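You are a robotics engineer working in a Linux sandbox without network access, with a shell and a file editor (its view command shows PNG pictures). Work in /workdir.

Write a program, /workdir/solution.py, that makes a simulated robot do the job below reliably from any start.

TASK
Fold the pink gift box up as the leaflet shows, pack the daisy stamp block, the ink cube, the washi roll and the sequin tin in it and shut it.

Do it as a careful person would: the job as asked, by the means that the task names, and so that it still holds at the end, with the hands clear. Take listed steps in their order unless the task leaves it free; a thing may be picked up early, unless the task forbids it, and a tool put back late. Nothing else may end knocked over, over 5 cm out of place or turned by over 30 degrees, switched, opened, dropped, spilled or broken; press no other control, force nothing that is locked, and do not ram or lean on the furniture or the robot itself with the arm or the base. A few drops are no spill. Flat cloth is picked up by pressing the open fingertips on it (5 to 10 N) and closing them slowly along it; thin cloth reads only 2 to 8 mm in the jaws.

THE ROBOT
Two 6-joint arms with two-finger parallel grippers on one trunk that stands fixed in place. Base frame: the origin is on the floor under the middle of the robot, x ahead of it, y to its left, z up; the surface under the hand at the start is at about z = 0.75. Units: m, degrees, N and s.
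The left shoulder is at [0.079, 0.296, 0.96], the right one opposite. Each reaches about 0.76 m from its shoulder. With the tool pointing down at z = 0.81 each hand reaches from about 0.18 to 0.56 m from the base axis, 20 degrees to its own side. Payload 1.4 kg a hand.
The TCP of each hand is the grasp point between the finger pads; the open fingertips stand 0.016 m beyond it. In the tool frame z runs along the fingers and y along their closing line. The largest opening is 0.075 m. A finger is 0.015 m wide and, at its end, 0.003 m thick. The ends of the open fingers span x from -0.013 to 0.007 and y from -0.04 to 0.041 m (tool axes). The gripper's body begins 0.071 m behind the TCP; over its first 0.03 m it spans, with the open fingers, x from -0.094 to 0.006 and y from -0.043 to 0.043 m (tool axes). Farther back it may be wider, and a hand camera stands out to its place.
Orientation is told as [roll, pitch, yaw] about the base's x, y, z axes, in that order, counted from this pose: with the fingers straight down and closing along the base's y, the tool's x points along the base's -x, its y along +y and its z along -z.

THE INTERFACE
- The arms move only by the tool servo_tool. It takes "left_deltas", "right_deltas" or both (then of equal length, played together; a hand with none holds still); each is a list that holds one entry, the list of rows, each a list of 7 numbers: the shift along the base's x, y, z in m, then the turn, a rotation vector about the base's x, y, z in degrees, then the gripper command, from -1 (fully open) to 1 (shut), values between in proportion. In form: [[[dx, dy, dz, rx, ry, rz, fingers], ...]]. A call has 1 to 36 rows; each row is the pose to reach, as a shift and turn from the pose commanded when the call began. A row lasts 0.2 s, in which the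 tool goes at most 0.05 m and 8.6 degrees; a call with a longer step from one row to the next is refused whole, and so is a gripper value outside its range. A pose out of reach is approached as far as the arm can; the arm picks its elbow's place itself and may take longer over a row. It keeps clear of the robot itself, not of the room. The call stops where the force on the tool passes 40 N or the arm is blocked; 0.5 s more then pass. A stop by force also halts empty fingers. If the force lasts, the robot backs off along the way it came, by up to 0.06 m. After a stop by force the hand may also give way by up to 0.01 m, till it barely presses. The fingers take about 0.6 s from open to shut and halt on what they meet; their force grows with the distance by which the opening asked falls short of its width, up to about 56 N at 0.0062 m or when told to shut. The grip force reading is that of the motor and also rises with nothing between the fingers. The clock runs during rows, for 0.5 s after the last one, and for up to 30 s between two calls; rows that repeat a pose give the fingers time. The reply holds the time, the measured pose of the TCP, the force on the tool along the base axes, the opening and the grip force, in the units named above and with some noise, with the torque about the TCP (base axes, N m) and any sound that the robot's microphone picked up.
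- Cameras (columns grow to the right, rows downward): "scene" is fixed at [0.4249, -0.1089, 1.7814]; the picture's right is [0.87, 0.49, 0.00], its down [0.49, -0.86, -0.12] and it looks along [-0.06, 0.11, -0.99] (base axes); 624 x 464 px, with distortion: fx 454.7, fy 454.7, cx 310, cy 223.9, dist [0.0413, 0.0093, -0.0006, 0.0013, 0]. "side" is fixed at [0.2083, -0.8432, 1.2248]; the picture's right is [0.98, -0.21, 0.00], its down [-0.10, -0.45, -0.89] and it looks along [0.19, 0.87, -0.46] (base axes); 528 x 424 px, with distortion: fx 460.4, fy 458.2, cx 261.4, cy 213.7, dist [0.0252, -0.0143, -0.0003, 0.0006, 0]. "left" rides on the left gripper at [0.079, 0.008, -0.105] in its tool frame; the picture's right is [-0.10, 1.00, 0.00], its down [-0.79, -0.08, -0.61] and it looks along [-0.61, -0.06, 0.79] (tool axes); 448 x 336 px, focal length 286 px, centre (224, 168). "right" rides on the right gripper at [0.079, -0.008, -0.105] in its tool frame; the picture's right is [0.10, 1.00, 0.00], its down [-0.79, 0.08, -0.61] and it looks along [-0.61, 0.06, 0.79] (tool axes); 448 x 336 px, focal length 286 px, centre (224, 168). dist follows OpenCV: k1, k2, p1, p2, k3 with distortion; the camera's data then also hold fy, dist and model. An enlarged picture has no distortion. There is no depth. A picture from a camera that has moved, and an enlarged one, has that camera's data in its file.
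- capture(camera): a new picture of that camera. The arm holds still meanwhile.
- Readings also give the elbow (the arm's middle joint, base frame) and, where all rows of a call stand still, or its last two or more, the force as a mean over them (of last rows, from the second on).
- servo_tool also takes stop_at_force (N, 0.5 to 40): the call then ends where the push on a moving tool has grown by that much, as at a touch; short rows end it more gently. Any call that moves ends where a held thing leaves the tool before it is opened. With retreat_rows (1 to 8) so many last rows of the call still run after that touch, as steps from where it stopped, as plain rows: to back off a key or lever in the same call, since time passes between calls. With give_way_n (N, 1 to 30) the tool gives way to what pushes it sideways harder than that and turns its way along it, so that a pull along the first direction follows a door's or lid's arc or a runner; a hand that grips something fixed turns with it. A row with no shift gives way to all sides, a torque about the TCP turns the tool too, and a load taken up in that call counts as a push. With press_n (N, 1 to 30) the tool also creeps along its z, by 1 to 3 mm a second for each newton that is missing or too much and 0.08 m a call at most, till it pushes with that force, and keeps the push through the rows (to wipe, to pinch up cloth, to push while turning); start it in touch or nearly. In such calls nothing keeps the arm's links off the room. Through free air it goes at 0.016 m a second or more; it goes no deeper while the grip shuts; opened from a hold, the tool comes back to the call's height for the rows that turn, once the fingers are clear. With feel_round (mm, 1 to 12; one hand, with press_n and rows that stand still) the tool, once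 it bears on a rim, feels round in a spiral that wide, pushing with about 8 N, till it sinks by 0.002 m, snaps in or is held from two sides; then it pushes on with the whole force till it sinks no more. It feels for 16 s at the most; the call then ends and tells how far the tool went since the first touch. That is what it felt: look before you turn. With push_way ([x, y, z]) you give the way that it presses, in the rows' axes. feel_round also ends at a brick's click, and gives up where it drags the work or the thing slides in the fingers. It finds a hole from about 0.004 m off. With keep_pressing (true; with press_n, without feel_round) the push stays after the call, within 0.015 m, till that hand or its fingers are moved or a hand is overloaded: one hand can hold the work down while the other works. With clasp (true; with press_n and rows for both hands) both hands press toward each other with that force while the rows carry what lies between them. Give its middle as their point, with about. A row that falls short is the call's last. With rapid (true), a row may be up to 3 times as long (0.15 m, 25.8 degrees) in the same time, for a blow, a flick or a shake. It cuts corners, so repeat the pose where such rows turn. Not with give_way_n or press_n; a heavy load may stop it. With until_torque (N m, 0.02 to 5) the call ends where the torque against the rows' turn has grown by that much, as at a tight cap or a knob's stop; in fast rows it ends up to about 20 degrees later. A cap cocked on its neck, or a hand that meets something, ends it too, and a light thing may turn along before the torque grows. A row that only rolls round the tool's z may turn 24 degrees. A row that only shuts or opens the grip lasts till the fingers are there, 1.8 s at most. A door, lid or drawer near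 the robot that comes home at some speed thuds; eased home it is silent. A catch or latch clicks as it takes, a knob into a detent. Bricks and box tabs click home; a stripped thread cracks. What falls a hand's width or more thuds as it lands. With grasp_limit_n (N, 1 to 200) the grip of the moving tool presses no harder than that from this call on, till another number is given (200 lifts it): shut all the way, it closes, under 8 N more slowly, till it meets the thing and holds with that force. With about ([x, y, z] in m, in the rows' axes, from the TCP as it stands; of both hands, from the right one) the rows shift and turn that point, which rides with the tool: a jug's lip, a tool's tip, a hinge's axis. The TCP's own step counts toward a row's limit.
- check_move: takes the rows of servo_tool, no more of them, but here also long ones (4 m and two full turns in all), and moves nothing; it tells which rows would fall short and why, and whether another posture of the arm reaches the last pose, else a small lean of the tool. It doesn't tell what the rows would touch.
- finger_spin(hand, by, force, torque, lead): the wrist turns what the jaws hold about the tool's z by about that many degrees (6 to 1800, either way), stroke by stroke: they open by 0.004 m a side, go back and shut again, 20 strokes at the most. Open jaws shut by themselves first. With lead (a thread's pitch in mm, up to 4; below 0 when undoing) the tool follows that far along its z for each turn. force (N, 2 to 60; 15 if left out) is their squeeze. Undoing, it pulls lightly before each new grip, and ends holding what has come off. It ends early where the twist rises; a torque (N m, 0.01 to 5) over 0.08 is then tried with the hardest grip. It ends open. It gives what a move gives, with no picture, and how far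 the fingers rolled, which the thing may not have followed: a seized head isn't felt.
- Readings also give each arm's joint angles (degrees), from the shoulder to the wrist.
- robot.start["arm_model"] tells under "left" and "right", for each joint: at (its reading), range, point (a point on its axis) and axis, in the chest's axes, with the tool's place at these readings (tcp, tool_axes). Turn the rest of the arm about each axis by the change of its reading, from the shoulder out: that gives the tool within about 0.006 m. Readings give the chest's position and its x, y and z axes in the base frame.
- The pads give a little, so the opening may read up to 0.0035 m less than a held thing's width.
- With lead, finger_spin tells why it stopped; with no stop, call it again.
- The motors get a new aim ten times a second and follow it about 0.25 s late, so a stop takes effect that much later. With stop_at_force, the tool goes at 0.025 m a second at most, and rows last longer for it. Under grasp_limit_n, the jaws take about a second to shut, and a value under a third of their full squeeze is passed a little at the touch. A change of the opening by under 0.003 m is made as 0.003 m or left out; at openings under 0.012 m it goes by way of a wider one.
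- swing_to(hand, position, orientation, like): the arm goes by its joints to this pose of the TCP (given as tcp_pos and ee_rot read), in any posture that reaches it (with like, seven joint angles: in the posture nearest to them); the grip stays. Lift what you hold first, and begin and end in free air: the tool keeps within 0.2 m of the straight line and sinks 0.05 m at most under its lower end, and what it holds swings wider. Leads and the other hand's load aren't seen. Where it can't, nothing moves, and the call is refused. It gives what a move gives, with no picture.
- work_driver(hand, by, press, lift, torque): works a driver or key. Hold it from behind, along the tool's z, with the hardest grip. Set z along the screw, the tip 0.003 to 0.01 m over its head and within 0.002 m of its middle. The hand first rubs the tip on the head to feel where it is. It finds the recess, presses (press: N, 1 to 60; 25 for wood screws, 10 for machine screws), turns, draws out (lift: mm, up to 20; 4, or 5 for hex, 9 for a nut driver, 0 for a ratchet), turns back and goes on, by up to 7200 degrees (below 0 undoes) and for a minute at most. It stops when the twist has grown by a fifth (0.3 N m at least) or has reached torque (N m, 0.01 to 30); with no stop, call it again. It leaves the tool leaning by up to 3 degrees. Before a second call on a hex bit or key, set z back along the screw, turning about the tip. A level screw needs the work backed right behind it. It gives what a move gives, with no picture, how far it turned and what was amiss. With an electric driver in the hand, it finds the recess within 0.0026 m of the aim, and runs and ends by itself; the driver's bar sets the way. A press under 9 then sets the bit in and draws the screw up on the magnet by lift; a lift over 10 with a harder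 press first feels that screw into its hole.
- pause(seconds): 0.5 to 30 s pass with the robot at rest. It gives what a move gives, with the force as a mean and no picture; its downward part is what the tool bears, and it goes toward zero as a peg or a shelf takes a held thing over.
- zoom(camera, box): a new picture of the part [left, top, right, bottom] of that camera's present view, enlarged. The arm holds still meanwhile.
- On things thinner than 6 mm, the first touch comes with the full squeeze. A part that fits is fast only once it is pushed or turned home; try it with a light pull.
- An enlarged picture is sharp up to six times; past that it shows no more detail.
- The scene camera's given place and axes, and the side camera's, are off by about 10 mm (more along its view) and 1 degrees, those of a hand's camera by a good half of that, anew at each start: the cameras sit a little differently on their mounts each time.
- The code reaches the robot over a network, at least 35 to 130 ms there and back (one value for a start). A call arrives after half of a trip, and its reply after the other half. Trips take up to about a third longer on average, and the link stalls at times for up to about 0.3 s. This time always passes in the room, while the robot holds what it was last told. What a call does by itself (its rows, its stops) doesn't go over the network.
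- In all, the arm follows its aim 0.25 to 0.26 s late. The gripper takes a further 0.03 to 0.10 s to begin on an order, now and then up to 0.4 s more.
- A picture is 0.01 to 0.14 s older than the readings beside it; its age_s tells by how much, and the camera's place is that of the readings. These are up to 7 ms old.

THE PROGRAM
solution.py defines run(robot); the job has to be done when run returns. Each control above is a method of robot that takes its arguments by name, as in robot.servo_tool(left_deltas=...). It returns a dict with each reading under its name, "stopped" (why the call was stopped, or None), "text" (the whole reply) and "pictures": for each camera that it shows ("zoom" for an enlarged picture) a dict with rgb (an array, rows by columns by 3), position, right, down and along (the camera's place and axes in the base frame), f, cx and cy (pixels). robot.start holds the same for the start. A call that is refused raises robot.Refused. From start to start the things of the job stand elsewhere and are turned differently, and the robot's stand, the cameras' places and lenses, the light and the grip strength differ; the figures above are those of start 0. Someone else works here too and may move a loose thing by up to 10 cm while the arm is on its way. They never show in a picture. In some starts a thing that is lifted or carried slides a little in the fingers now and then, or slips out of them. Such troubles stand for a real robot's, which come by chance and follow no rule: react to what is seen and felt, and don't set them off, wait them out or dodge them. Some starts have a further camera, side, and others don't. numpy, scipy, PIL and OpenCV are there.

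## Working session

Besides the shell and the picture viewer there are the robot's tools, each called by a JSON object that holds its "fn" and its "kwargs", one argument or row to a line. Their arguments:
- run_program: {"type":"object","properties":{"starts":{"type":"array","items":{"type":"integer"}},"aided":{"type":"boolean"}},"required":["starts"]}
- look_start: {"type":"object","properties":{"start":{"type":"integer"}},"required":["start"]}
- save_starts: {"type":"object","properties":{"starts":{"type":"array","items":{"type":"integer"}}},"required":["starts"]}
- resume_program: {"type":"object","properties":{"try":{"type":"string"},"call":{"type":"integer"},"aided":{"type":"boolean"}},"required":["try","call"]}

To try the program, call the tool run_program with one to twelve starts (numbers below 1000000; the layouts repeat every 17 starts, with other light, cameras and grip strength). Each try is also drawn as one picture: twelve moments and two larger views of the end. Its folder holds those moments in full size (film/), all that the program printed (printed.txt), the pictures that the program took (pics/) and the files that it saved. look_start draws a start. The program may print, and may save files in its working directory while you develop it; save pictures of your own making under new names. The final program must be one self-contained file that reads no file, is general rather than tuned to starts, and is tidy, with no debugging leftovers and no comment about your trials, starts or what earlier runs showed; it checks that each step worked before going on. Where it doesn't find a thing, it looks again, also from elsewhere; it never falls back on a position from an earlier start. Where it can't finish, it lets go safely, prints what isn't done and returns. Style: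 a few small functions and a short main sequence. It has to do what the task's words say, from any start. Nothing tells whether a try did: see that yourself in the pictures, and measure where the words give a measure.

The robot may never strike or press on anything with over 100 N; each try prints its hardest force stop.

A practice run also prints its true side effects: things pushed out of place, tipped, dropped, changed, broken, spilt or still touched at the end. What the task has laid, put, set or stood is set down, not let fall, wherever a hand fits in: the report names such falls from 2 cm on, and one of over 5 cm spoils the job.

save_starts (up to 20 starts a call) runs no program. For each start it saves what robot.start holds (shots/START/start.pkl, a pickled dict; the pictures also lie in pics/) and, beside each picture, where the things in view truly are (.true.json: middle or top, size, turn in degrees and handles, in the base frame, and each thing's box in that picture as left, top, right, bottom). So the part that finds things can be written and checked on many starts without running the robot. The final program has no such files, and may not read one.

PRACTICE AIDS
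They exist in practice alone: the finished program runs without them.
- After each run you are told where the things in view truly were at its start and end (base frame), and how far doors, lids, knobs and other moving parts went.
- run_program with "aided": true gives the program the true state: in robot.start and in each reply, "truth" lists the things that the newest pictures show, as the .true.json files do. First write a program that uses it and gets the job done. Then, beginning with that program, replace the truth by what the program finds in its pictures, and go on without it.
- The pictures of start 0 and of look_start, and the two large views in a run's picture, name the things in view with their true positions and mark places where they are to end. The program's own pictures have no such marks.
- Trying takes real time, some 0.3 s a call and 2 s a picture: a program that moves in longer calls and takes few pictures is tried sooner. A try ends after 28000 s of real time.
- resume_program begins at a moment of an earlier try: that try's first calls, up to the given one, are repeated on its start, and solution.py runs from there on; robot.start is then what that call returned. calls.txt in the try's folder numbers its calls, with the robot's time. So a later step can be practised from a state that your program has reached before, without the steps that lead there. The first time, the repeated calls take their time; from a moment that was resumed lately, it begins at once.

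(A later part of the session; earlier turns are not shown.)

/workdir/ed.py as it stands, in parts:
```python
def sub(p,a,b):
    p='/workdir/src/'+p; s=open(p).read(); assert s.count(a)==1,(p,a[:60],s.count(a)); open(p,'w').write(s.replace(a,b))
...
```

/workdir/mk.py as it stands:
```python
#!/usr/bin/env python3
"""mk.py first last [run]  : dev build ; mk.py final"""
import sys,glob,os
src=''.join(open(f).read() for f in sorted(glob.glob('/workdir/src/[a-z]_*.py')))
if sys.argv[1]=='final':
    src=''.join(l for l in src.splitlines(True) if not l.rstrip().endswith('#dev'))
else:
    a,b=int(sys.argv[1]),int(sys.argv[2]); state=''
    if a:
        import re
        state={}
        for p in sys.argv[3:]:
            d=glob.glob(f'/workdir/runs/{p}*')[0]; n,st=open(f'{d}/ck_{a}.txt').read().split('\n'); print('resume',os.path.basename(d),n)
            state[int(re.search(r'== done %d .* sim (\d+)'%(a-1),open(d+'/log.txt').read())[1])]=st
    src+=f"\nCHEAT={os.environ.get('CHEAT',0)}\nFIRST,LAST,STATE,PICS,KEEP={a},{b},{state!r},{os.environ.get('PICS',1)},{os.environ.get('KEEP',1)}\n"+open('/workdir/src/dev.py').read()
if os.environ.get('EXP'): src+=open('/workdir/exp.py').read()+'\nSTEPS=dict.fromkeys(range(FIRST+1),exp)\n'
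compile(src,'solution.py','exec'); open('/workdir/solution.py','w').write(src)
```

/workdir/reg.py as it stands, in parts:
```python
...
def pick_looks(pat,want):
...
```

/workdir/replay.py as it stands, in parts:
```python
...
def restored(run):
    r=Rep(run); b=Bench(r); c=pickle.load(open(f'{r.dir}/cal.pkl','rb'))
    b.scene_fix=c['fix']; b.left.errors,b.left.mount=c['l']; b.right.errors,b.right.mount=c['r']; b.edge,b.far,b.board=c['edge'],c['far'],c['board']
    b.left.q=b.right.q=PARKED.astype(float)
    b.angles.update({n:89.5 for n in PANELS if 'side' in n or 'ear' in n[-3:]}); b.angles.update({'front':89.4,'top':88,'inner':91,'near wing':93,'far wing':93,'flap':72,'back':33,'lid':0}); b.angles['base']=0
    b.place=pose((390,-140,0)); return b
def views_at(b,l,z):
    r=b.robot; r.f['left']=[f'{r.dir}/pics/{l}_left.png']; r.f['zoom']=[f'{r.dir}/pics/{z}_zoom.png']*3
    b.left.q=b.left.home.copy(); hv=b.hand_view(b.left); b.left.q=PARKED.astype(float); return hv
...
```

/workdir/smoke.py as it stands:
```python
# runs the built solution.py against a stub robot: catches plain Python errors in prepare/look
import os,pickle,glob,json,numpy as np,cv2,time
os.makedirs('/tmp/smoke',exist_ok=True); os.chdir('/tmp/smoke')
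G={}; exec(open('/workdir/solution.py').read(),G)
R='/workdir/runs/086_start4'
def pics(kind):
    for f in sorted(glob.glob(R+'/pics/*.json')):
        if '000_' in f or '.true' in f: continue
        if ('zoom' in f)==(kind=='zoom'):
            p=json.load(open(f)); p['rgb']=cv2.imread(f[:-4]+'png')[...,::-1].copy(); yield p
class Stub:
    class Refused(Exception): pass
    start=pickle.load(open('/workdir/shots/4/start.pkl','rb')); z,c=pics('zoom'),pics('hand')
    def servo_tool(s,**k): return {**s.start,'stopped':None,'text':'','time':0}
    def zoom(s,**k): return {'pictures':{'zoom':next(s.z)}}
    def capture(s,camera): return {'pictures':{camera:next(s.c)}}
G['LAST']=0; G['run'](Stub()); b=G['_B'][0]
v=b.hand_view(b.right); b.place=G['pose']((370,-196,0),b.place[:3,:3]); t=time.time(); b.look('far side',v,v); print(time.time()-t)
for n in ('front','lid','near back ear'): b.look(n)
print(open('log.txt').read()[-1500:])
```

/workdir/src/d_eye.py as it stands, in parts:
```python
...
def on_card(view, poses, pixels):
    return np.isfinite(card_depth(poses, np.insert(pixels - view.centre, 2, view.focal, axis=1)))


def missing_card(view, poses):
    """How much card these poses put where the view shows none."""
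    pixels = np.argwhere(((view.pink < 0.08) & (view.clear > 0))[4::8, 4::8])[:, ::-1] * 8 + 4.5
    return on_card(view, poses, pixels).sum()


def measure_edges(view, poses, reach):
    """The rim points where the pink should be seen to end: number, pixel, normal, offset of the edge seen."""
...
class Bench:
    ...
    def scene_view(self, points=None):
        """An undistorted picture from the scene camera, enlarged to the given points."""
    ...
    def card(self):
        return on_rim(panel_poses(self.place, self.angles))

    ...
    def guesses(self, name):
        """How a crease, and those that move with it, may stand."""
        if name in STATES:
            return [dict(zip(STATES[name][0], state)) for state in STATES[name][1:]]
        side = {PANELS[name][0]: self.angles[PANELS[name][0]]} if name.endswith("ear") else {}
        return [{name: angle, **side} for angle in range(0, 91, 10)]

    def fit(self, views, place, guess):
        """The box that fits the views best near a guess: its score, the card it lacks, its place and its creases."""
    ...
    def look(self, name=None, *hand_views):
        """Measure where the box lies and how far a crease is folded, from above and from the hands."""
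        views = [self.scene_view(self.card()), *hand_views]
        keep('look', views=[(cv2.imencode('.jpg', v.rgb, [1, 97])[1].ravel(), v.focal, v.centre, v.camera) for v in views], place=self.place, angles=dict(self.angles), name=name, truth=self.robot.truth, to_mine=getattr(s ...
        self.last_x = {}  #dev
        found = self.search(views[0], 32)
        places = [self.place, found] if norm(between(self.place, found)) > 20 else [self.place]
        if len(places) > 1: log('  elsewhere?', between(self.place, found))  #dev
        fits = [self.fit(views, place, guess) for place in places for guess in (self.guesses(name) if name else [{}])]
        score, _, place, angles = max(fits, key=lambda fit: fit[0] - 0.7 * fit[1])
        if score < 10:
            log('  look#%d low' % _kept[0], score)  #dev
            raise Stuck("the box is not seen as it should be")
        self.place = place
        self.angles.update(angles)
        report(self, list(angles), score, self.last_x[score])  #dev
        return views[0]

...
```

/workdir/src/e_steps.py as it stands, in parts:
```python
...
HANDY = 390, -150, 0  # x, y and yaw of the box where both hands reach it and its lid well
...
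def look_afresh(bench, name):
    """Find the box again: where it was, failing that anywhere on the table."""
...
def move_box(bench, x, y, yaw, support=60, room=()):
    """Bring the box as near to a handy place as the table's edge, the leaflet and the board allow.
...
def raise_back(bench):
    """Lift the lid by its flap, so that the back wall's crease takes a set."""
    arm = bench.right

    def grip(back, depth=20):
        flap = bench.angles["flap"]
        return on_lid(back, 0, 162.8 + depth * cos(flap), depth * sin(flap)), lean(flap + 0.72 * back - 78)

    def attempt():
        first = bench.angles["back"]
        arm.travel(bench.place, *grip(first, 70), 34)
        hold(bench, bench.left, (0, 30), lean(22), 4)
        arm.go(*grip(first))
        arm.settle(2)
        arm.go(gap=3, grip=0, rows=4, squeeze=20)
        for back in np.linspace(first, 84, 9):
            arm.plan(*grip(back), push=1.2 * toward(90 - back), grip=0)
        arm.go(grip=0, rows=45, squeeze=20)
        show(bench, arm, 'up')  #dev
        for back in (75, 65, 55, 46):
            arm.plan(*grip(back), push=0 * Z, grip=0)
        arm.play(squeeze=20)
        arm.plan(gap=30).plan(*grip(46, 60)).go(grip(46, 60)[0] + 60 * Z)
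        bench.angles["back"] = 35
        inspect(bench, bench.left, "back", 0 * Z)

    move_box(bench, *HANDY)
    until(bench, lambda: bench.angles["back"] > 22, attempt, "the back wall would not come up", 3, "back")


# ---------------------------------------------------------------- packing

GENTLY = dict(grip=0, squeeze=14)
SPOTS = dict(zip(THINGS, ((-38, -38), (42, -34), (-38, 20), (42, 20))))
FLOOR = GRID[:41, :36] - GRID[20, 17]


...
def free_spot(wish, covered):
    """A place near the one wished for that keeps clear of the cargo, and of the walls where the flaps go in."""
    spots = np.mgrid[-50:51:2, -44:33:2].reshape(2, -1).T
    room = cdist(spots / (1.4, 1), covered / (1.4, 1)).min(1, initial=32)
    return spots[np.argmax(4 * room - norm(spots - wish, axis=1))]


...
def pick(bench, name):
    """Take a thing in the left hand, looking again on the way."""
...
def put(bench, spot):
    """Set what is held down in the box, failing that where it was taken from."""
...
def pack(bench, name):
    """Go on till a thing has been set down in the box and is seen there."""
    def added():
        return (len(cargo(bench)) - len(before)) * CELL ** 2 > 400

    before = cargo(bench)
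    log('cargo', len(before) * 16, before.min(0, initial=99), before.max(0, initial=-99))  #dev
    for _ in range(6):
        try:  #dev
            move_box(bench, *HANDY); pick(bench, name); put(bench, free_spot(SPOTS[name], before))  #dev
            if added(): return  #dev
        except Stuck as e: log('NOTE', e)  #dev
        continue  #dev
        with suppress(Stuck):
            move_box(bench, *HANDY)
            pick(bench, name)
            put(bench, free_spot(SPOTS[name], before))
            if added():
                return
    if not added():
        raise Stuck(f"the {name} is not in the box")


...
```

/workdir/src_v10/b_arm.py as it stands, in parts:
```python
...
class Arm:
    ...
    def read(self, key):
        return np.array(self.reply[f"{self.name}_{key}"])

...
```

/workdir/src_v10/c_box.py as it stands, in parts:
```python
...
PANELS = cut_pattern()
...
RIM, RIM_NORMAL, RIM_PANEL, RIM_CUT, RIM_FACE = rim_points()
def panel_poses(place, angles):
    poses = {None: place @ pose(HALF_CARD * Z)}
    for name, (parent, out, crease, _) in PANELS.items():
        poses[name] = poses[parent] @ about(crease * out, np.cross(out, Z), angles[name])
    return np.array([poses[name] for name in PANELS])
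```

```bash
cd /workdir && python3 - <<'E'
exec(open('/workdir/ed.py').read())
sub('e_steps.py','''        try:  #dev
            move_box(bench, *HANDY); pick(bench, name); put(bench, free_spot(SPOTS[name], before))  #dev
            if added(): return  #dev
        except Stuck as e: log('NOTE', e)  #dev
        continue  #dev
        with suppress(Stuck):
            move_box(bench, *HANDY)
            pick(bench, name)
            put(bench, free_spot(SPOTS[name], before))
            if added():
                return
''','''        try:
            move_box(bench, *HANDY)
            pick(bench, name)
            put(bench, free_spot(SPOTS[name], before))
            if added():
                return
        except Stuck:
            log('NOTE', traceback.format_exc().splitlines()[-1][17:])  #dev
            look_afresh(bench, None)
''')
E
cat > t7.py <<'E'
exec(open('/workdir/replay.py').read())
from collections import Counter
for s,a,c in ((113,(793,795),(846,848)),(116,(716,718),(768,770))):
    b=restored(f'124_start{s}'); b.look('back',views_at(b,*a))
    hv=views_at(b,*c); views=[b.scene_view(b.card()),hv]
    fits=[b.fit(views,b.place,g) for g in b.guesses('lid')]
    print(s,[(round(f[0]),int(f[1]),round(f[3]['lid']+f[3]['back'])) for f in sorted(fits,key=lambda f:.7*f[1]-f[0])[:6]])
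    f=fits[0]
    for v in views:
        sh,px,nm,off=measure_edges(v,inv(v.camera)@panel_poses(f[2],{**b.angles,**f[3]}),5); N=list(PANELS)
        print({N[k]:(int((abs(off[RIM_PANEL[sh]==k])<4).sum()),int((RIM_PANEL[sh]==k).sum())) for k in set(RIM_PANEL[sh])})
E
OMP_NUM_THREADS=1 python3 - < t7.py; sleep 420; cat t6.out
```

```text
113 [(53, 84, 179), (52, 84, 179), (51, 88, 179), (60, 113, 154), (46, 146, 148), (26, 200, 127)]
{'base': (1, 1), 'front': (55, 56), 'top': (42, 43), 'back': (54, 59), 'lid': (65, 80), 'far side': (145, 146), 'far front ear': (2, 4), 'far back ear': (1, 2), 'near side': (17, 19), 'near back ear': (0, 1), 'near wing': (18, 37)}
{'base': (4, 4), 'front': (6, 18), 'back': (5, 5), 'lid': (61, 63), 'far side': (23, 23), 'far front ear': (1, 5), 'far wing': (0, 4), 'near side': (72, 94), 'near front ear': (2, 13), 'near back ear': (5, 8), 'near wing': (1, 17)}
116 [(12, 100, 180), (12, 105, 180), (0, 101, 180), (17, 202, 146), (-2, 227, 142), (10, 267, 108)]
{'base': (0, 1), 'front': (47, 56), 'top': (43, 43), 'back': (54, 59), 'lid': (52, 57), 'far side': (25, 56), 'far front ear': (6, 7), 'far back ear': (1, 8), 'far wing': (1, 1), 'near side': (7, 8), 'near front ear': (0, 1), 'near back ear': (1, 2), 'near wing': (7, 29)}
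{'base': (4, 35), 'front': (4, 10), 'back': (4, 6), 'lid': (61, 67), 'far side': (38, 38), 'far front ear': (0, 8), 'far wing': (0, 3), 'near side': (47, 90), 'near front ear': (1, 15), 'near back ear': (4, 12), 'near wing': (0, 16)}
970
121_start65/look_025.pkl far wing [(26.5, 30, 27)] sc 108/32 106/24
121_start70/look_011.pkl near side [(24.2, 21, 24)] sc 151/56 149/49
122_start75/look_030.pkl flap [(31.7, 32, 29)] sc 177/84 174/49
122_start81/look_015.pkl far back ear [(88.7, 88, 45), (84.9, 84, 86)] sc 85/48 76/32
123_start91/look_036.pkl flap [(75.3, 77, 71)] sc 110/88 109/21
5 243
```

```bash
cd /workdir && python3 - <<'E'
exec(open('/workdir/ed.py').read())
sub('d_eye.py','''    pixels = np.argwhere(((view.pink < 0.08) & (view.clear > 0))[4::8, 4::8])[:, ::-1] * 8 + 4.5
    return on_card(view, poses, pixels).sum()
''','''    bare = cv2.erode(np.uint8(view.pink < 0.08), np.ones((9, 9))) * view.clear
    return on_card(view, poses, np.argwhere(bare[4::8, 4::8])[:, ::-1] * 8 + 4.5).sum()
''')
sub('d_eye.py','fit[0] - 0.7 * fit[1]','fit[0] - fit[1]')
E
sed -i 's/\.7\*f\[1\]/f[1]/; /f=fits\[0\]/,$d' t7.py; OMP_NUM_THREADS=1 python3 - < t7.py
cat > t8.py <<'E'
exec(open('/workdir/reg.py').read())
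fs=['/workdir/runs/'+x for x in ('121_start65/look_025.pkl','121_start70/look_011.pkl','122_start75/look_030.pkl','122_start81/look_015.pkl','123_start91/look_036.pkl')]
fs+=pick_looks('/workdir/runs/12[123]_start*',lambda n:n!='lid')[1::14]
ls=pick_looks('/workdir/runs/1*_start*',lambda n:n=='lid')[::2]
with Pool(2) as p: R=p.map(job,fs+ls,1)
M=[]
for f,n,t,fits in R:
    best=max(fits,key=lambda x:x[0]-x[1]); old=max(fits,key=lambda x:x[0])
    if max(abs(best[3][a]-old[3][a]) for a in old[3] if n!='lid' or a!='flap')>2.5:
        print(f[14:],n,[(t.get(a),round(old[3][a]),round(best[3][a])) for a in old[3]],'sc %.0f/%d %.0f/%d'%(*old[:2],*best[:2]))
    if n=='lid':
        tot=lambda x:x[3]['lid']+x[3]['back']; m=lambda L:max([x[0]-x[1] for x in L],default=-999)
        M.append(round(m([x for x in fits if tot(x)>172])-m([x for x in fits if tot(x)<=172])))
print(len(R),sorted(M))
E
time OMP_NUM_THREADS=1 OPENBLAS_NUM_THREADS=1 timeout 540 python3 - < t8.py
```

```text
113 [(53, 23, 179), (52, 23, 179), (51, 23, 179), (60, 52, 154), (46, 74, 148), (26, 129, 127)]
116 [(12, 52, 180), (12, 54, 180), (0, 58, 180), (17, 145, 146), (-2, 176, 142), (10, 215, 108)]
123_start91/look_036.pkl flap [(75.3, 77, 71)] sc 110/38 109/4
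121_start61/look_025.pkl far wing [(32.2, 31, 37)] sc 105/16 103/13
111_start55/look_047.pkl lid [(-0.3, 7, 2), (None, 34, 37), (66.6, 66, 63)] sc 85/138 75/40
123_start105/look_045.pkl lid [(None, 91, 98), (87.5, 90, 83), (None, 90, 86)] sc 45/14 44/6
115 [-80, -78, -29, -6, 39, 44, 53, 53, 53, 58, 62, 63, 65, 66, 68, 78, 81, 82, 86, 86, 88, 92, 96, 101, 103, 107, 110, 112, 116, 117, 122, 124, 125, 130, 137, 138, 144, 152, 152, 199]
real	3m58.039s
user	7m45.803s
sys	0m0.388s
```

```bash
cd /workdir && PICS=0 ./mk.py 0 7 && timeout 400 python3 - < smoke.py 2>&1 | tail -5; PICS=0 ./mk.py 0 7; tail -3 solution.py | cut -c1-100
```

```text
  look#3 [ 369. -196.] -39.1 sc 184 off None fs -1(?) #cam 
  look#4 [ 372. -197.] -39.2 sc 67 off None front -1(?) top 11(?) inner -4(?) #cam 
  look#5 [ 374. -198.] -39.2 sc 39 off None lid 88(?) back 90(?) flap 90(?) #cam 
  look#6 [ 373. -197.] -39.1 sc 26 off None nbe 63(?) ns 1(?) #cam 

        try: step(b)
        except Exception as e: log('FAILED', name, repr(e), re.sub(r'[ ~^]{6,}', ' ', traceback.form
        save(b, i + 1); log('== done', i, name, 'call', robot.n, 'sim', round(robot.time), 'real', r
```

```bash
cd /workdir && PICS=0 ./mk.py 0 7 && cat sm.sh
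```

```text
#!/bin/bash
for d in runs/$1_*; do echo "${d:14}: $(grep -E '^== done' $d/log.txt | tail -1 | cut -d' ' -f3,4) | $(grep -E '^(FAILED|MISHAP|NOTE)' $d/log.txt | cut -c1-120 | uniq -c | sed 's/^ *//' | tr '\n' ';') W:$(grep -E '^WRONG' $d/log.txt | cut -c7- | tr '\n' ',')"; done
```

{"fn": "run_program", "kwargs": {
  "starts": [112,113,116,95,118,119,120,121,122],
  "aided": true
}}

```text
start 112: the program ran to its end; ended at 1910 s after 839 calls; force stops 1, the hardest at 40 N; side effects: none; picture: runs/128_start112/film.png
truly, at the start (base frame, m): pink gift box middle [0.477, -0.131, 0.751], turned 176.0 degrees; daisy stamp block middle [0.346, 0.18, 0.768], turned 109.0 degrees; pink gift box inside top [0.477, -0.133, 0.753], turned 176.0 degrees; ink cube middle [0.326, 0.258, 0.768], turned 99.0 degrees; washi roll middle [0.433, 0.203, 0.768], turned -75.0 degrees; sequin tin middle [0.413, 0.281, 0.767], turned 115.0 degrees; pink gift box right side middle [0.357, -0.123, 0.751], turned to 0.0 degrees (shut 90.0, open 0.0); pink gift box right front ear middle [0.365, -0.011, 0.751], turned to -0.0 degrees (shut 90.0, open 0.0); order board middle [0.38, 0.231, 0.754], turned 105.0 degrees; pink gift box right back ear middle [0.349, -0.233, 0.751], turned to 0.0 degrees (shut 90.0, open 0.0); pink gift box front wall middle [0.485, -0.021, 0.751], turned to -0.0 degrees (shut 90.0, open 0.0); pink gift box wall top middle [0.487, 0.006, 0.751], turned to -0.0 degrees (shut 90.0, open 0.0); pink gift box inner wall middle [0.489, 0.033, 0.751], turned to 0.0 degrees (shut 90.0, open 0.0); pink gift box back wall middle [0.469, -0.242, 0.751], turned to -0.0 degrees (shut 90.0, open 0.0); pink gift box right lid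 wing middle [0.351, -0.342, 0.751], turned to 0.0 degrees (shut 90.0, open 0.0); pink gift box left side middle [0.597, -0.14, 0.751], turned to 0.0 degrees (shut 90.0, open 0.0)
truly, at the end (base frame, m): pink gift box middle [0.385, -0.143, 0.751], turned -177.0 degrees; daisy stamp block middle [0.352, -0.149, 0.763], turned 85.0 degrees; pink gift box inside top [0.385, -0.144, 0.753], turned -177.0 degrees; ink cube middle [0.431, -0.17, 0.763], turned 12.0 degrees; washi roll middle [0.405, -0.097, 0.763], turned -136.0 degrees; sequin tin middle [0.439, -0.125, 0.772], turned 60.0 degrees; pink gift box right back ear middle [0.319, -0.229, 0.776], turned to 89.4 degrees (shut 90.0, open 0.0); order board middle [0.38, 0.23, 0.754], turned 105.0 degrees; pink gift box back wall middle [0.389, -0.23, 0.776], turned to 87.4 degrees (shut 90.0, open 0.0); pink gift box left back ear middle [0.458, -0.223, 0.776], turned to 89.4 degrees (shut 90.0, open 0.0)
truly, parts that move: pink gift box right side turns from 90 (shut) to 0 (open) degrees: 0 at the start, 0 to 143.6 on the way, 89.6 at the end; pink gift box right front ear turns from 90 (shut) to 0 (open) degrees: -0 at the start, -21.2 to 147.3 on the way, 89.6 at the end; pink gift box right back ear turns from 90 (shut) to 0 (open) degrees: 0 at the start, -21.2 to 151.3 on the way, 89.4 at the end; pink gift box front wall turns from 90 (shut) to 0 (open) degrees: -0 at the start, -0.1 to 90.8 on the way, 89.4 at the end; pink gift box wall top turns from 90 (shut) to 0 (open) degrees: -0 at the start, -0 to 98.4 on the way, 91.3 at the end; pink gift box inner wall turns from 90 (shut) to 0 (open) degrees: 0 at the start, 0 to 108.8 on the way, 87.9 at the end; pink gift box back wall turns from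 90 (shut) to 0 (open) degrees: -0 at the start, -0.4 to 90.6 on the way, 87.4 at the end; pink gift box right lid wing turns from 90 (shut) to 0 (open) degrees: 0 at the start, 0 to 157.3 on the way, 93.8 at the end

start 113: the program ran to its end; ended at 1838 s after 778 calls; force stops 0; side effects: none; picture: runs/128_start113/film.png
truly, at the start (base frame, m): pink gift box middle [0.488, -0.3, 0.751], turned 168.0 degrees; daisy stamp block middle [0.515, 0.005, 0.768], turned 150.0 degrees; pink gift box inside top [0.488, -0.302, 0.753], turned 168.0 degrees; ink cube middle [0.449, 0.05, 0.768], turned 140.0 degrees; washi roll middle [0.565, 0.08, 0.768], turned -34.0 degrees; sequin tin middle [0.499, 0.125, 0.767], turned 156.0 degrees; pink gift box right side middle [0.37, -0.276, 0.751], turned to 0.0 degrees (shut 90.0, open 0.0); pink gift box right front ear middle [0.392, -0.165, 0.751], turned to -0.0 degrees (shut 90.0, open 0.0); pink gift box right back ear middle [0.348, -0.384, 0.751], turned to 0.0 degrees (shut 90.0, open 0.0); pink gift box front wall middle [0.51, -0.191, 0.751], turned to -0.0 degrees (shut 90.0, open 0.0); pink gift box back wall middle [0.466, -0.408, 0.751], turned to -0.0 degrees (shut 90.0, open 0.0); pink gift box wall top middle [0.516, -0.165, 0.751], turned to -0.0 degrees (shut 90.0, open 0.0); pink gift box inner wall middle [0.521, -0.138, 0.751], turned to 0.0 degrees (shut 90.0, open 0.0); pink gift box right lid wing middle [0.335, -0.493, 0.751], turned to 0.0 degrees (shut 90.0, open 0.0); pink gift box lid middle [0.444, -0.512, 0.751], turned to 0.0 degrees (shut 90.0, open 0.0); pink gift box left side middle [0.606, -0.324, 0.751], turned to 0.0 degrees (shut 90.0, open 0.0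)
truly, at the end (base frame, m): pink gift box middle [0.398, -0.139, 0.751], turned -178.0 degrees; daisy stamp block middle [0.358, -0.176, 0.763], turned 107.0 degrees; pink gift box inside top [0.398, -0.141, 0.753], turned -178.0 degrees; ink cube middle [0.441, -0.169, 0.763], turned 108.0 degrees; washi roll middle [0.358, -0.114, 0.763], turned -95.0 degrees; sequin tin middle [0.436, -0.113, 0.762], turned 128.0 degrees; pink gift box right back ear middle [0.331, -0.224, 0.776], turned to 89.4 degrees (shut 90.0, open 0.0); pink gift box back wall middle [0.401, -0.226, 0.776], turned to 87.5 degrees (shut 90.0, open 0.0); pink gift box left back ear middle [0.47, -0.22, 0.775], turned to 89.4 degrees (shut 90.0, open 0.0); pink gift box right lid wing middle [0.307, -0.146, 0.777], turned to 93.6 degrees (shut 90.0, open 0.0); pink gift box right side middle [0.301, -0.142, 0.776], turned to 89.6 degrees (shut 90.0, open 0.0); pink gift box lid middle [0.398, -0.146, 0.796], turned to 94.8 degrees (shut 90.0, open 0.0)
truly, parts that move: pink gift box right side turns from 90 (shut) to 0 (open) degrees: 0 at the start, 0 to 141.9 on the way, 89.6 at the end; pink gift box right front ear turns from 90 (shut) to 0 (open) degrees: -0 at the start, -16.5 to 148.3 on the way, 89.6 at the end; pink gift box right back ear turns from 90 (shut) to 0 (open) degrees: 0 at the start, -16.4 to 150.6 on the way, 89.4 at the end; pink gift box front wall turns from 90 (shut) to 0 (open) degrees: -0 at the start, -0.1 to 90.9 on the way, 89.4 at the end; pink gift box back wall turns from 90 (shut) to 0 (open) degrees: -0 at the start, -0.4 to 90.5 on the way, 87.5 at the end; pink gift box wall top turns from 90 (shut) to 0 (open) degrees: -0 at the start, -0 to 98.2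 on the way, 89.9 at the end; pink gift box inner wall turns from 90 (shut) to 0 (open) degrees: 0 at the start, -0.7 to 110.8 on the way, 89.3 at the end; pink gift box right lid wing turns from 90 (shut) to 0 (open) degrees: 0 at the start, 0 to 156.9 on the way, 93.6 at the end

start 116: the program ran to its end; ended at 1700 s after 736 calls; force stops 0; side effects: none; picture: runs/128_start116/film.png
truly, at the start (base frame, m): pink gift box middle [0.51, -0.159, 0.751], turned 166.0 degrees; daisy stamp block middle [0.635, 0.144, 0.768], turned -128.0 degrees; pink gift box inside top [0.509, -0.16, 0.753], turned 166.0 degrees; ink cube middle [0.581, 0.085, 0.768], turned -138.0 degrees; washi roll middle [0.568, 0.205, 0.768], turned 48.0 degrees; sequin tin middle [0.514, 0.145, 0.767], turned -122.0 degrees; pink gift box right side middle [0.393, -0.129, 0.751], turned to 0.0 degrees (shut 90.0, open 0.0); pink gift box right front ear middle [0.421, -0.02, 0.751], turned to -0.0 degrees (shut 90.0, open 0.0); pink gift box right back ear middle [0.366, -0.236, 0.751], turned to 0.0 degrees (shut 90.0, open 0.0); pink gift box front wall middle [0.537, -0.051, 0.751], turned to -0.0 degrees (shut 90.0, open 0.0); pink gift box back wall middle [0.483, -0.266, 0.751], turned to -0.0 degrees (shut 90.0, open 0.0); pink gift box right lid wing middle [0.349, -0.344, 0.751], turned to 0.0 degrees (shut 90.0, open 0.0); pink gift box wall top middle [0.544, -0.025, 0.751], turned to -0.0 degrees (shut 90.0, open 0.0); pink gift box inner wall middle [0.55, 0.001, 0.751], turned to 0.0 degrees (shut 90.0, open 0.0); pink gift box lid middle [0.457, -0.368, 0.751], turned to 0.0 degrees (shut 90.0, open 0.0); pink gift box left side middle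 [0.627, -0.188, 0.751], turned to 0.0 degrees (shut 90.0, open 0.0)
truly, at the end (base frame, m): pink gift box middle [0.388, -0.148, 0.751], turned -178.0 degrees; daisy stamp block middle [0.35, -0.187, 0.763], turned -177.0 degrees; pink gift box inside top [0.388, -0.15, 0.753], turned -178.0 degrees; ink cube middle [0.427, -0.178, 0.763], turned -148.0 degrees; washi roll middle [0.345, -0.119, 0.763], turned -25.0 degrees; sequin tin middle [0.426, -0.116, 0.762], turned -165.0 degrees; pink gift box right back ear middle [0.321, -0.234, 0.776], turned to 89.4 degrees (shut 90.0, open 0.0); pink gift box back wall middle [0.391, -0.236, 0.776], turned to 87.5 degrees (shut 90.0, open 0.0); pink gift box left back ear middle [0.461, -0.229, 0.776], turned to 89.4 degrees (shut 90.0, open 0.0); pink gift box right lid wing middle [0.297, -0.156, 0.777], turned to 91.8 degrees (shut 90.0, open 0.0); pink gift box right side middle [0.292, -0.152, 0.776], turned to 89.6 degrees (shut 90.0, open 0.0); pink gift box lid middle [0.388, -0.155, 0.796], turned to 94.8 degrees (shut 90.0, open 0.0)
truly, parts that move: pink gift box right side turns from 90 (shut) to 0 (open) degrees: 0 at the start, 0 to 143.8 on the way, 89.6 at the end; pink gift box right front ear turns from 90 (shut) to 0 (open) degrees: -0 at the start, -21.7 to 144.6 on the way, 89.6 at the end; pink gift box right back ear turns from 90 (shut) to 0 (open) degrees: 0 at the start, -21.6 to 156.3 on the way, 89.4 at the end; pink gift box front wall turns from 90 (shut) to 0 (open) degrees: -0 at the start, -0.1 to 90.9 on the way, 89.4 at the end; pink gift box back wall turns from 90 (shut) to 0 (open) degrees: -0 at the start, -0.4 to 90.6 on the way, 87.5 at the end; pink gift box right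 lid wing turns from 90 (shut) to 0 (open) degrees: 0 at the start, 0 to 153.9 on the way, 91.8 at the end; pink gift box wall top turns from 90 (shut) to 0 (open) degrees: -0 at the start, -0 to 98.3 on the way, 90.3 at the end; pink gift box inner wall turns from 90 (shut) to 0 (open) degrees: 0 at the start, 0 to 110 on the way, 88.9 at the end

start 95: the program ran to its end; ended at 1649 s after 712 calls; force stops 0; side effects: none; picture: runs/128_start95/film.png
truly, at the start (base frame, m): pink gift box middle [0.477, -0.131, 0.751], turned 176.0 degrees; daisy stamp block middle [0.346, 0.181, 0.768], turned 109.0 degrees; pink gift box inside top [0.477, -0.133, 0.753], turned 176.0 degrees; ink cube middle [0.326, 0.258, 0.768], turned 99.0 degrees; washi roll middle [0.433, 0.203, 0.768], turned -75.0 degrees; sequin tin middle [0.413, 0.281, 0.767], turned 115.0 degrees; order board middle [0.38, 0.231, 0.754], turned 105.0 degrees; pink gift box right front ear middle [0.365, -0.011, 0.751], turned to -0.0 degrees (shut 90.0, open 0.0); pink gift box right side middle [0.357, -0.123, 0.751], turned to 0.0 degrees (shut 90.0, open 0.0); pink gift box right back ear middle [0.349, -0.233, 0.751], turned to 0.0 degrees (shut 90.0, open 0.0); pink gift box front wall middle [0.485, -0.021, 0.751], turned to -0.0 degrees (shut 90.0, open 0.0); pink gift box inner wall middle [0.489, 0.034, 0.751], turned to 0.0 degrees (shut 90.0, open 0.0); pink gift box wall top middle [0.487, 0.007, 0.751], turned to -0.0 degrees (shut 90.0, open 0.0); pink gift box back wall middle [0.469, -0.242, 0.751], turned to -0.0 degrees (shut 90.0, open 0.0); pink gift box right lid wing middle [0.351, -0.342, 0.751], turned to 0.0 degrees (shut 90.0, open 0.0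); pink gift box left front ear middle [0.605, -0.027, 0.751], turned to -0.0 degrees (shut 90.0, open 0.0)
truly, at the end (base frame, m): pink gift box middle [0.375, -0.147, 0.751], turned -179.0 degrees; daisy stamp block middle [0.341, -0.18, 0.763], turned 91.0 degrees; pink gift box inside top [0.375, -0.149, 0.753], turned -179.0 degrees; ink cube middle [0.419, -0.171, 0.763], turned 16.0 degrees; washi roll middle [0.338, -0.116, 0.763], turned -140.0 degrees; sequin tin middle [0.418, -0.116, 0.762], turned 36.0 degrees; pink gift box right back ear middle [0.307, -0.232, 0.776], turned to 89.4 degrees (shut 90.0, open 0.0); order board middle [0.38, 0.231, 0.754], turned 105.0 degrees; pink gift box back wall middle [0.376, -0.235, 0.776], turned to 87.5 degrees (shut 90.0, open 0.0); pink gift box left back ear middle [0.446, -0.229, 0.776], turned to 89.4 degrees (shut 90.0, open 0.0)
truly, parts that move: pink gift box right front ear turns from 90 (shut) to 0 (open) degrees: -0 at the start, -22.1 to 148.4 on the way, 89.6 at the end; pink gift box right side turns from 90 (shut) to 0 (open) degrees: 0 at the start, 0 to 144 on the way, 89.6 at the end; pink gift box right back ear turns from 90 (shut) to 0 (open) degrees: 0 at the start, -22.1 to 154.5 on the way, 89.4 at the end; pink gift box front wall turns from 90 (shut) to 0 (open) degrees: -0 at the start, -0.1 to 90.8 on the way, 89.4 at the end; pink gift box inner wall turns from 90 (shut) to 0 (open) degrees: 0 at the start, -1.2 to 111.2 on the way, 88.4 at the end; pink gift box wall top turns from 90 (shut) to 0 (open) degrees: -0 at the start, -0 to 98.3 on the way, 90.7 at the end; pink gift box back wall turns from 90 (shut) to 0 (open) degrees: -0 at the start, -0.4 to 90.6 on the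 way, 87.5 at the end; pink gift box right lid wing turns from 90 (shut) to 0 (open) degrees: 0 at the start, 0 to 155 on the way, 92.3 at the end

start 118: the program ran to its end; ended at 1652 s after 720 calls; force stops 0; side effects: none; picture: runs/128_start118/film.png
truly, at the start (base frame, m): pink gift box middle [0.498, -0.231, 0.751], turned 172.0 degrees; daisy stamp block middle [0.487, 0.063, 0.768], turned 151.0 degrees; pink gift box inside top [0.497, -0.232, 0.753], turned 172.0 degrees; ink cube middle [0.42, 0.106, 0.768], turned 141.0 degrees; washi roll middle [0.536, 0.139, 0.768], turned -33.0 degrees; sequin tin middle [0.468, 0.182, 0.767], turned 157.0 degrees; pink gift box right side middle [0.378, -0.215, 0.751], turned to 0.0 degrees (shut 90.0, open 0.0); pink gift box right front ear middle [0.393, -0.104, 0.751], turned to -0.0 degrees (shut 90.0, open 0.0); pink gift box right back ear middle [0.364, -0.324, 0.751], turned to 0.0 degrees (shut 90.0, open 0.0); pink gift box front wall middle [0.512, -0.121, 0.751], turned to -0.0 degrees (shut 90.0, open 0.0); pink gift box wall top middle [0.516, -0.094, 0.751], turned to -0.0 degrees (shut 90.0, open 0.0); pink gift box inner wall middle [0.519, -0.067, 0.751], turned to 0.0 degrees (shut 90.0, open 0.0); pink gift box back wall middle [0.483, -0.341, 0.751], turned to -0.0 degrees (shut 90.0, open 0.0); pink gift box right lid wing middle [0.359, -0.434, 0.751], turned to 0.0 degrees (shut 90.0, open 0.0); order board middle [0.478, 0.122, 0.754], turned 147.0 degrees; pink gift box left side middle [0.617, -0.247, 0.751], turned to 0.0 degrees (shut 90.0, open 0.0)
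truly, at the end (base frame, m): pink gift box middle [0.396, -0.141, 0.751], turned -179.0 degrees; daisy stamp block middle [0.357, -0.176, 0.763], turned 107.0 degrees; pink gift box inside top [0.396, -0.143, 0.753], turned -179.0 degrees; ink cube middle [0.437, -0.172, 0.763], turned 106.0 degrees; washi roll middle [0.355, -0.115, 0.763], turned -73.0 degrees; sequin tin middle [0.436, -0.116, 0.762], turned 115.0 degrees; pink gift box right back ear middle [0.328, -0.226, 0.776], turned to 89.4 degrees (shut 90.0, open 0.0); pink gift box back wall middle [0.398, -0.229, 0.776], turned to 87.5 degrees (shut 90.0, open 0.0); pink gift box left back ear middle [0.468, -0.223, 0.775], turned to 89.4 degrees (shut 90.0, open 0.0); pink gift box right lid wing middle [0.306, -0.148, 0.777], turned to 93.7 degrees (shut 90.0, open 0.0); pink gift box right side middle [0.3, -0.143, 0.776], turned to 89.7 degrees (shut 90.0, open 0.0)
truly, parts that move: pink gift box right side turns from 90 (shut) to 0 (open) degrees: 0 at the start, 0 to 144.3 on the way, 89.7 at the end; pink gift box right front ear turns from 90 (shut) to 0 (open) degrees: -0 at the start, -22.9 to 148.4 on the way, 89.6 at the end; pink gift box right back ear turns from 90 (shut) to 0 (open) degrees: 0 at the start, -22.9 to 149.9 on the way, 89.4 at the end; pink gift box front wall turns from 90 (shut) to 0 (open) degrees: -0 at the start, -0.1 to 91 on the way, 89.4 at the end; pink gift box wall top turns from 90 (shut) to 0 (open) degrees: -0 at the start, -0 to 98.3 on the way, 93.8 at the end; pink gift box inner wall turns from 90 (shut) to 0 (open) degrees: 0 at the start, -1.1 to 108 on the way, 85.3 at the end; pink gift box back wall turns from 90 (shut) to 0 (open) degrees: -0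 at the start, -0.1 to 90.5 on the way, 87.5 at the end; pink gift box right lid wing turns from 90 (shut) to 0 (open) degrees: 0 at the start, 0 to 157.2 on the way, 93.7 at the end

start 119: the program ran to its end; ended at 1610 s after 692 calls; force stops 1, the hardest at 50 N; side effects: none; picture: runs/128_start119/film.png
truly, at the start (base frame, m): pink gift box middle [0.388, -0.09, 0.751], turned 160.0 degrees; daisy stamp block middle [0.505, 0.271, 0.768], turned -105.0 degrees; pink gift box inside top [0.387, -0.091, 0.753], turned 160.0 degrees; ink cube middle [0.478, 0.195, 0.768], turned -115.0 degrees; washi roll middle [0.42, 0.301, 0.768], turned 70.0 degrees; sequin tin middle [0.393, 0.225, 0.767], turned -99.0 degrees; pink gift box right side middle [0.275, -0.048, 0.751], turned to 0.0 degrees (shut 90.0, open 0.0); order board middle [0.449, 0.248, 0.754], turned -109.0 degrees; pink gift box right back ear middle [0.236, -0.151, 0.751], turned to 0.0 degrees (shut 90.0, open 0.0); pink gift box right front ear middle [0.314, 0.058, 0.751], turned to -0.0 degrees (shut 90.0, open 0.0); pink gift box back wall middle [0.349, -0.194, 0.751], turned to -0.0 degrees (shut 90.0, open 0.0); pink gift box front wall middle [0.426, 0.014, 0.751], turned to -0.0 degrees (shut 90.0, open 0.0); pink gift box wall top middle [0.436, 0.04, 0.751], turned to -0.0 degrees (shut 90.0, open 0.0); pink gift box right lid wing middle [0.207, -0.257, 0.751], turned to 0.0 degrees (shut 90.0, open 0.0); pink gift box inner wall middle [0.445, 0.065, 0.751], turned to 0.0 degrees (shut 90.0, open 0.0); pink gift box lid middle [0.312, -0.292, 0.751], turned to 0.0 degrees (shut 90.0, open 0.0)
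truly, at the end (base frame, m): pink gift box middle [0.389, -0.139, 0.751], turned -179.0 degrees; daisy stamp block middle [0.349, -0.171, 0.763], turned -163.0 degrees; pink gift box inside top [0.389, -0.141, 0.753], turned -179.0 degrees; ink cube middle [0.429, -0.168, 0.763], turned -163.0 degrees; washi roll middle [0.35, -0.112, 0.763], turned -8.0 degrees; sequin tin middle [0.428, -0.113, 0.762], turned -154.0 degrees; pink gift box right back ear middle [0.321, -0.224, 0.776], turned to 89.4 degrees (shut 90.0, open 0.0); pink gift box back wall middle [0.391, -0.227, 0.776], turned to 87.5 degrees (shut 90.0, open 0.0); order board middle [0.449, 0.248, 0.754], turned -109.0 degrees; pink gift box left back ear middle [0.46, -0.221, 0.776], turned to 89.4 degrees (shut 90.0, open 0.0); pink gift box right lid wing middle [0.299, -0.146, 0.778], turned to 94.2 degrees (shut 90.0, open 0.0); pink gift box right side middle [0.292, -0.141, 0.776], turned to 89.6 degrees (shut 90.0, open 0.0); pink gift box lid middle [0.389, -0.146, 0.796], turned to 94.8 degrees (shut 90.0, open 0.0)
truly, parts that move: pink gift box right side turns from 90 (shut) to 0 (open) degrees: 0 at the start, 0 to 142.9 on the way, 89.6 at the end; pink gift box right back ear turns from 90 (shut) to 0 (open) degrees: 0 at the start, -19.1 to 151.9 on the way, 89.4 at the end; pink gift box right front ear turns from 90 (shut) to 0 (open) degrees: -0 at the start, -19.1 to 152.5 on the way, 89.6 at the end; pink gift box back wall turns from 90 (shut) to 0 (open) degrees: -0 at the start, -0.4 to 90.5 on the way, 87.5 at the end; pink gift box front wall turns from 90 (shut) to 0 (open) degrees: -0 at the start, -0.1 to 91.4 on the way, 89.4 at the end; pink gift box wall top turns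 from 90 (shut) to 0 (open) degrees: -0 at the start, -0 to 97.7 on the way, 91.5 at the end; pink gift box right lid wing turns from 90 (shut) to 0 (open) degrees: 0 at the start, 0 to 158.1 on the way, 94.2 at the end; pink gift box inner wall turns from 90 (shut) to 0 (open) degrees: 0 at the start, -1 to 109.3 on the way, 87.7 at the end

start 120: the program ran to its end; ended at 1672 s after 723 calls; force stops 0; side effects: none; picture: runs/128_start120/film.png
truly, at the start (base frame, m): pink gift box middle [0.393, -0.133, 0.751], turned -165.0 degrees; daisy stamp block middle [0.547, 0.223, 0.768], turned -144.0 degrees; pink gift box inside top [0.393, -0.135, 0.753], turned -165.0 degrees; ink cube middle [0.478, 0.181, 0.768], turned -154.0 degrees; washi roll middle [0.499, 0.299, 0.768], turned 32.0 degrees; sequin tin middle [0.431, 0.258, 0.767], turned -138.0 degrees; pink gift box front wall middle [0.364, -0.026, 0.751], turned to -0.0 degrees (shut 90.0, open 0.0); pink gift box right front ear middle [0.247, -0.055, 0.751], turned to -0.0 degrees (shut 90.0, open 0.0); pink gift box right side middle [0.276, -0.164, 0.751], turned to 0.0 degrees (shut 90.0, open 0.0); pink gift box wall top middle [0.357, 0.001, 0.751], turned to -0.0 degrees (shut 90.0, open 0.0); pink gift box inner wall middle [0.35, 0.027, 0.751], turned to 0.0 degrees (shut 90.0, open 0.0); pink gift box left front ear middle [0.48, 0.007, 0.751], turned to -0.0 degrees (shut 90.0, open 0.0); pink gift box back wall middle [0.421, -0.24, 0.751], turned to -0.0 degrees (shut 90.0, open 0.0); pink gift box right back ear middle [0.305, -0.27, 0.751], turned to 0.0 degrees (shut 90.0, open 0.0); pink gift box left side middle [0.509, -0.102, 0.751], turned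 to 0.0 degrees (shut 90.0, open 0.0); pink gift box left back ear middle [0.537, -0.208, 0.751], turned to 0.0 degrees (shut 90.0, open 0.0)
truly, at the end (base frame, m): pink gift box middle [0.389, -0.14, 0.751], turned -177.0 degrees; daisy stamp block middle [0.352, -0.174, 0.763], turned -176.0 degrees; pink gift box inside top [0.389, -0.141, 0.753], turned -177.0 degrees; ink cube middle [0.431, -0.168, 0.763], turned -145.0 degrees; washi roll middle [0.348, -0.113, 0.763], turned -45.0 degrees; sequin tin middle [0.428, -0.113, 0.762], turned 156.0 degrees; pink gift box right back ear middle [0.324, -0.227, 0.776], turned to 89.4 degrees (shut 90.0, open 0.0); pink gift box back wall middle [0.394, -0.227, 0.776], turned to 87.5 degrees (shut 90.0, open 0.0); pink gift box left back ear middle [0.464, -0.219, 0.776], turned to 89.4 degrees (shut 90.0, open 0.0); pink gift box right lid wing middle [0.298, -0.15, 0.777], turned to 90.6 degrees (shut 90.0, open 0.0); order board middle [0.489, 0.24, 0.754], turned -149.0 degrees; pink gift box right side middle [0.293, -0.145, 0.776], turned to 89.6 degrees (shut 90.0, open 0.0); pink gift box lid middle [0.39, -0.147, 0.796], turned to 94.8 degrees (shut 90.0, open 0.0)
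truly, parts that move: pink gift box front wall turns from 90 (shut) to 0 (open) degrees: -0 at the start, -0.1 to 90.9 on the way, 89.4 at the end; pink gift box right front ear turns from 90 (shut) to 0 (open) degrees: -0 at the start, -12.6 to 150.3 on the way, 89.6 at the end; pink gift box right side turns from 90 (shut) to 0 (open) degrees: 0 at the start, 0 to 140.5 on the way, 89.6 at the end; pink gift box wall top turns from 90 (shut) to 0 (open) degrees: -0 at the start, -0 to 98.2 on the way, 87.9 at the end; pink gift box inner wall turns from 90 (shut) to 0 (open) degrees: 0 at the start, 0 to 109.9 on the way, 91.2 at the end; pink gift box left front ear turns from 90 (shut) to 0 (open) degrees: -0 at the start, -17.3 to 149.2 on the way, 89.6 at the end; pink gift box back wall turns from 90 (shut) to 0 (open) degrees: -0 at the start, -0.2 to 90.5 on the way, 87.5 at the end; pink gift box right back ear turns from 90 (shut) to 0 (open) degrees: 0 at the start, -12.6 to 150.4 on the way, 89.4 at the end

start 121: the program ran to its end; ended at 1657 s after 711 calls; force stops 1, the hardest at 40 N; side effects: none; picture: runs/128_start121/film.png
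truly, at the start (base frame, m): pink gift box middle [0.389, -0.09, 0.751], turned 149.0 degrees; daisy stamp block middle [0.49, 0.223, 0.768], turned -167.0 degrees; pink gift box inside top [0.388, -0.092, 0.753], turned 149.0 degrees; ink cube middle [0.411, 0.211, 0.768], turned -177.0 degrees; washi roll middle [0.476, 0.312, 0.768], turned 9.0 degrees; sequin tin middle [0.397, 0.3, 0.767], turned -161.0 degrees; pink gift box right side middle [0.286, -0.027, 0.751], turned to 0.0 degrees (shut 90.0, open 0.0); pink gift box right back ear middle [0.229, -0.122, 0.751], turned to 0.0 degrees (shut 90.0, open 0.0); pink gift box back wall middle [0.331, -0.185, 0.751], turned to -0.0 degrees (shut 90.0, open 0.0); pink gift box right front ear middle [0.345, 0.069, 0.751], turned to -0.0 degrees (shut 90.0, open 0.0); pink gift box right lid wing middle [0.18, -0.22, 0.751], turned to 0.0 degrees (shut 90.0, open 0.0); pink gift box front wall middle [0.447, 0.004, 0.751], turned to -0.0 degrees (shut 90.0, open 0.0); order board middle [0.443, 0.262, 0.754], turned -171.0 degrees; pink gift box lid middle [0.276, -0.275, 0.751], turned to -0.0 degrees (shut 90.0, open 0.0); pink gift box wall top middle [0.461, 0.028, 0.751], turned to -0.0 degrees (shut 90.0, open 0.0); pink gift box inner wall middle [0.475, 0.051, 0.751], turned to -0.0 degrees (shut 90.0, open 0.0)
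truly, at the end (base frame, m): pink gift box middle [0.402, -0.131, 0.751], turned -179.0 degrees; daisy stamp block middle [0.36, -0.165, 0.763], turned 92.0 degrees; pink gift box inside top [0.402, -0.133, 0.753], turned -179.0 degrees; ink cube middle [0.44, -0.158, 0.763], turned 107.0 degrees; washi roll middle [0.36, -0.106, 0.763], turned -70.0 degrees; sequin tin middle [0.439, -0.105, 0.762], turned 149.0 degrees; pink gift box right back ear middle [0.335, -0.216, 0.776], turned to 89.4 degrees (shut 90.0, open 0.0); pink gift box back wall middle [0.404, -0.219, 0.776], turned to 87.6 degrees (shut 90.0, open 0.0); order board middle [0.444, 0.262, 0.754], turned -171.0 degrees; pink gift box left back ear middle [0.474, -0.213, 0.775], turned to 89.4 degrees (shut 90.0, open 0.0); pink gift box right lid wing middle [0.312, -0.138, 0.778], turned to 94.3 degrees (shut 90.0, open 0.0); pink gift box right side middle [0.306, -0.133, 0.776], turned to 89.6 degrees (shut 90.0, open 0.0)
truly, parts that move: pink gift box right side turns from 90 (shut) to 0 (open) degrees: 0 at the start, 0 to 144.5 on the way, 89.6 at the end; pink gift box right back ear turns from 90 (shut) to 0 (open) degrees: 0 at the start, -23.7 to 149.7 on the way, 89.4 at the end; pink gift box back wall turns from 90 (shut) to 0 (open) degrees: -0 at the start, -0.3 to 90.5 on the way, 87.6 at the end; pink gift box right front ear turns from 90 (shut) to 0 (open) degrees: -0 at the start, -23.7 to 149 on the way, 89.6 at the end; pink gift box right lid wing turns from 90 (shut) to 0 (open) degrees: 0 at the start, 0 to 158.1 on the way, 94.3 at the end; pink gift box front wall turns from 90 (shut) to 0 (open) degrees: -0 at the start, -0.1 to 90.8 on the way, 89.4 at the end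; pink gift box lid turns from 90 (shut) to 0 (open) degrees: -0 at the start, -0.6 to 94.7 on the way, 94.7 at the end; pink gift box wall top turns from 90 (shut) to 0 (open) degrees: -0 at the start, -0 to 98.5 on the way, 92 at the end

start 122: the program ran to its end; ended at 1510 s after 657 calls; force stops 0; side effects: none; picture: runs/128_start122/film.png
truly, at the start (base frame, m): pink gift box middle [0.552, -0.21, 0.751], turned 159.0 degrees; daisy stamp block middle [0.492, 0.154, 0.768], turned -45.0 degrees; pink gift box inside top [0.551, -0.212, 0.753], turned 159.0 degrees; ink cube middle [0.544, 0.093, 0.768], turned -55.0 degrees; washi roll middle [0.424, 0.095, 0.768], turned 131.0 degrees; sequin tin middle [0.476, 0.034, 0.767], turned -39.0 degrees; pink gift box right back ear middle [0.4, -0.27, 0.751], turned to 0.0 degrees (shut 90.0, open 0.0); pink gift box right side middle [0.439, -0.167, 0.751], turned to 0.0 degrees (shut 90.0, open 0.0); pink gift box right lid wing middle [0.37, -0.375, 0.751], turned to 0.0 degrees (shut 90.0, open 0.0); pink gift box right front ear middle [0.479, -0.062, 0.751], turned to -0.0 degrees (shut 90.0, open 0.0); pink gift box back wall middle [0.512, -0.313, 0.751], turned to -0.0 degrees (shut 90.0, open 0.0); pink gift box lid middle [0.475, -0.412, 0.751], turned to 0.0 degrees (shut 90.0, open 0.0); pink gift box front wall middle [0.591, -0.106, 0.751], turned to -0.0 degrees (shut 90.0, open 0.0); pink gift box wall top middle [0.601, -0.081, 0.751], turned to -0.0 degrees (shut 90.0, open 0.0); order board middle [0.484, 0.094, 0.754], turned -49.0 degrees; pink gift box inner wall middle [0.611, -0.056, 0.751], turned to 0.0 degrees (shut 90.0, open 0.0)
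truly, at the end (base frame, m): pink gift box middle [0.417, -0.146, 0.751], turned -178.0 degrees; daisy stamp block middle [0.376, -0.189, 0.763], turned -87.0 degrees; pink gift box inside top [0.417, -0.147, 0.753], turned -178.0 degrees; ink cube middle [0.457, -0.178, 0.763], turned -58.0 degrees; washi roll middle [0.381, -0.134, 0.763], turned 88.0 degrees; sequin tin middle [0.459, -0.126, 0.762], turned -72.0 degrees; pink gift box right back ear middle [0.351, -0.232, 0.776], turned to 89.4 degrees (shut 90.0, open 0.0); pink gift box back wall middle [0.42, -0.233, 0.776], turned to 87.5 degrees (shut 90.0, open 0.0); pink gift box right lid wing middle [0.327, -0.154, 0.778], turned to 94.2 degrees (shut 90.0, open 0.0); pink gift box right side middle [0.32, -0.149, 0.776], turned to 89.7 degrees (shut 90.0, open 0.0); pink gift box left back ear middle [0.489, -0.226, 0.775], turned to 89.5 degrees (shut 90.0, open 0.0); pink gift box lid middle [0.417, -0.153, 0.796], turned to 94.8 degrees (shut 90.0, open 0.0)
truly, parts that move: pink gift box right back ear turns from 90 (shut) to 0 (open) degrees: 0 at the start, -22.8 to 150 on the way, 89.4 at the end; pink gift box right side turns from 90 (shut) to 0 (open) degrees: 0 at the start, 0 to 144.2 on the way, 89.7 at the end; pink gift box right lid wing turns from 90 (shut) to 0 (open) degrees: 0 at the start, 0 to 158.1 on the way, 94.2 at the end; pink gift box right front ear turns from 90 (shut) to 0 (open) degrees: -0 at the start, -22.8 to 152.1 on the way, 89.6 at the end; pink gift box back wall turns from 90 (shut) to 0 (open) degrees: -0 at the start, -0.1 to 90.5 on the way, 87.5 at the end; pink gift box lid turns from 90 (shut) to 0 (open) degrees: 0 at the start, -0.5 to 94.8 on the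 way, 94.8 at the end; pink gift box front wall turns from 90 (shut) to 0 (open) degrees: -0 at the start, -0.1 to 90.8 on the way, 89.4 at the end; pink gift box wall top turns from 90 (shut) to 0 (open) degrees: -0 at the start, -0 to 98.5 on the way, 94.1 at the end
```

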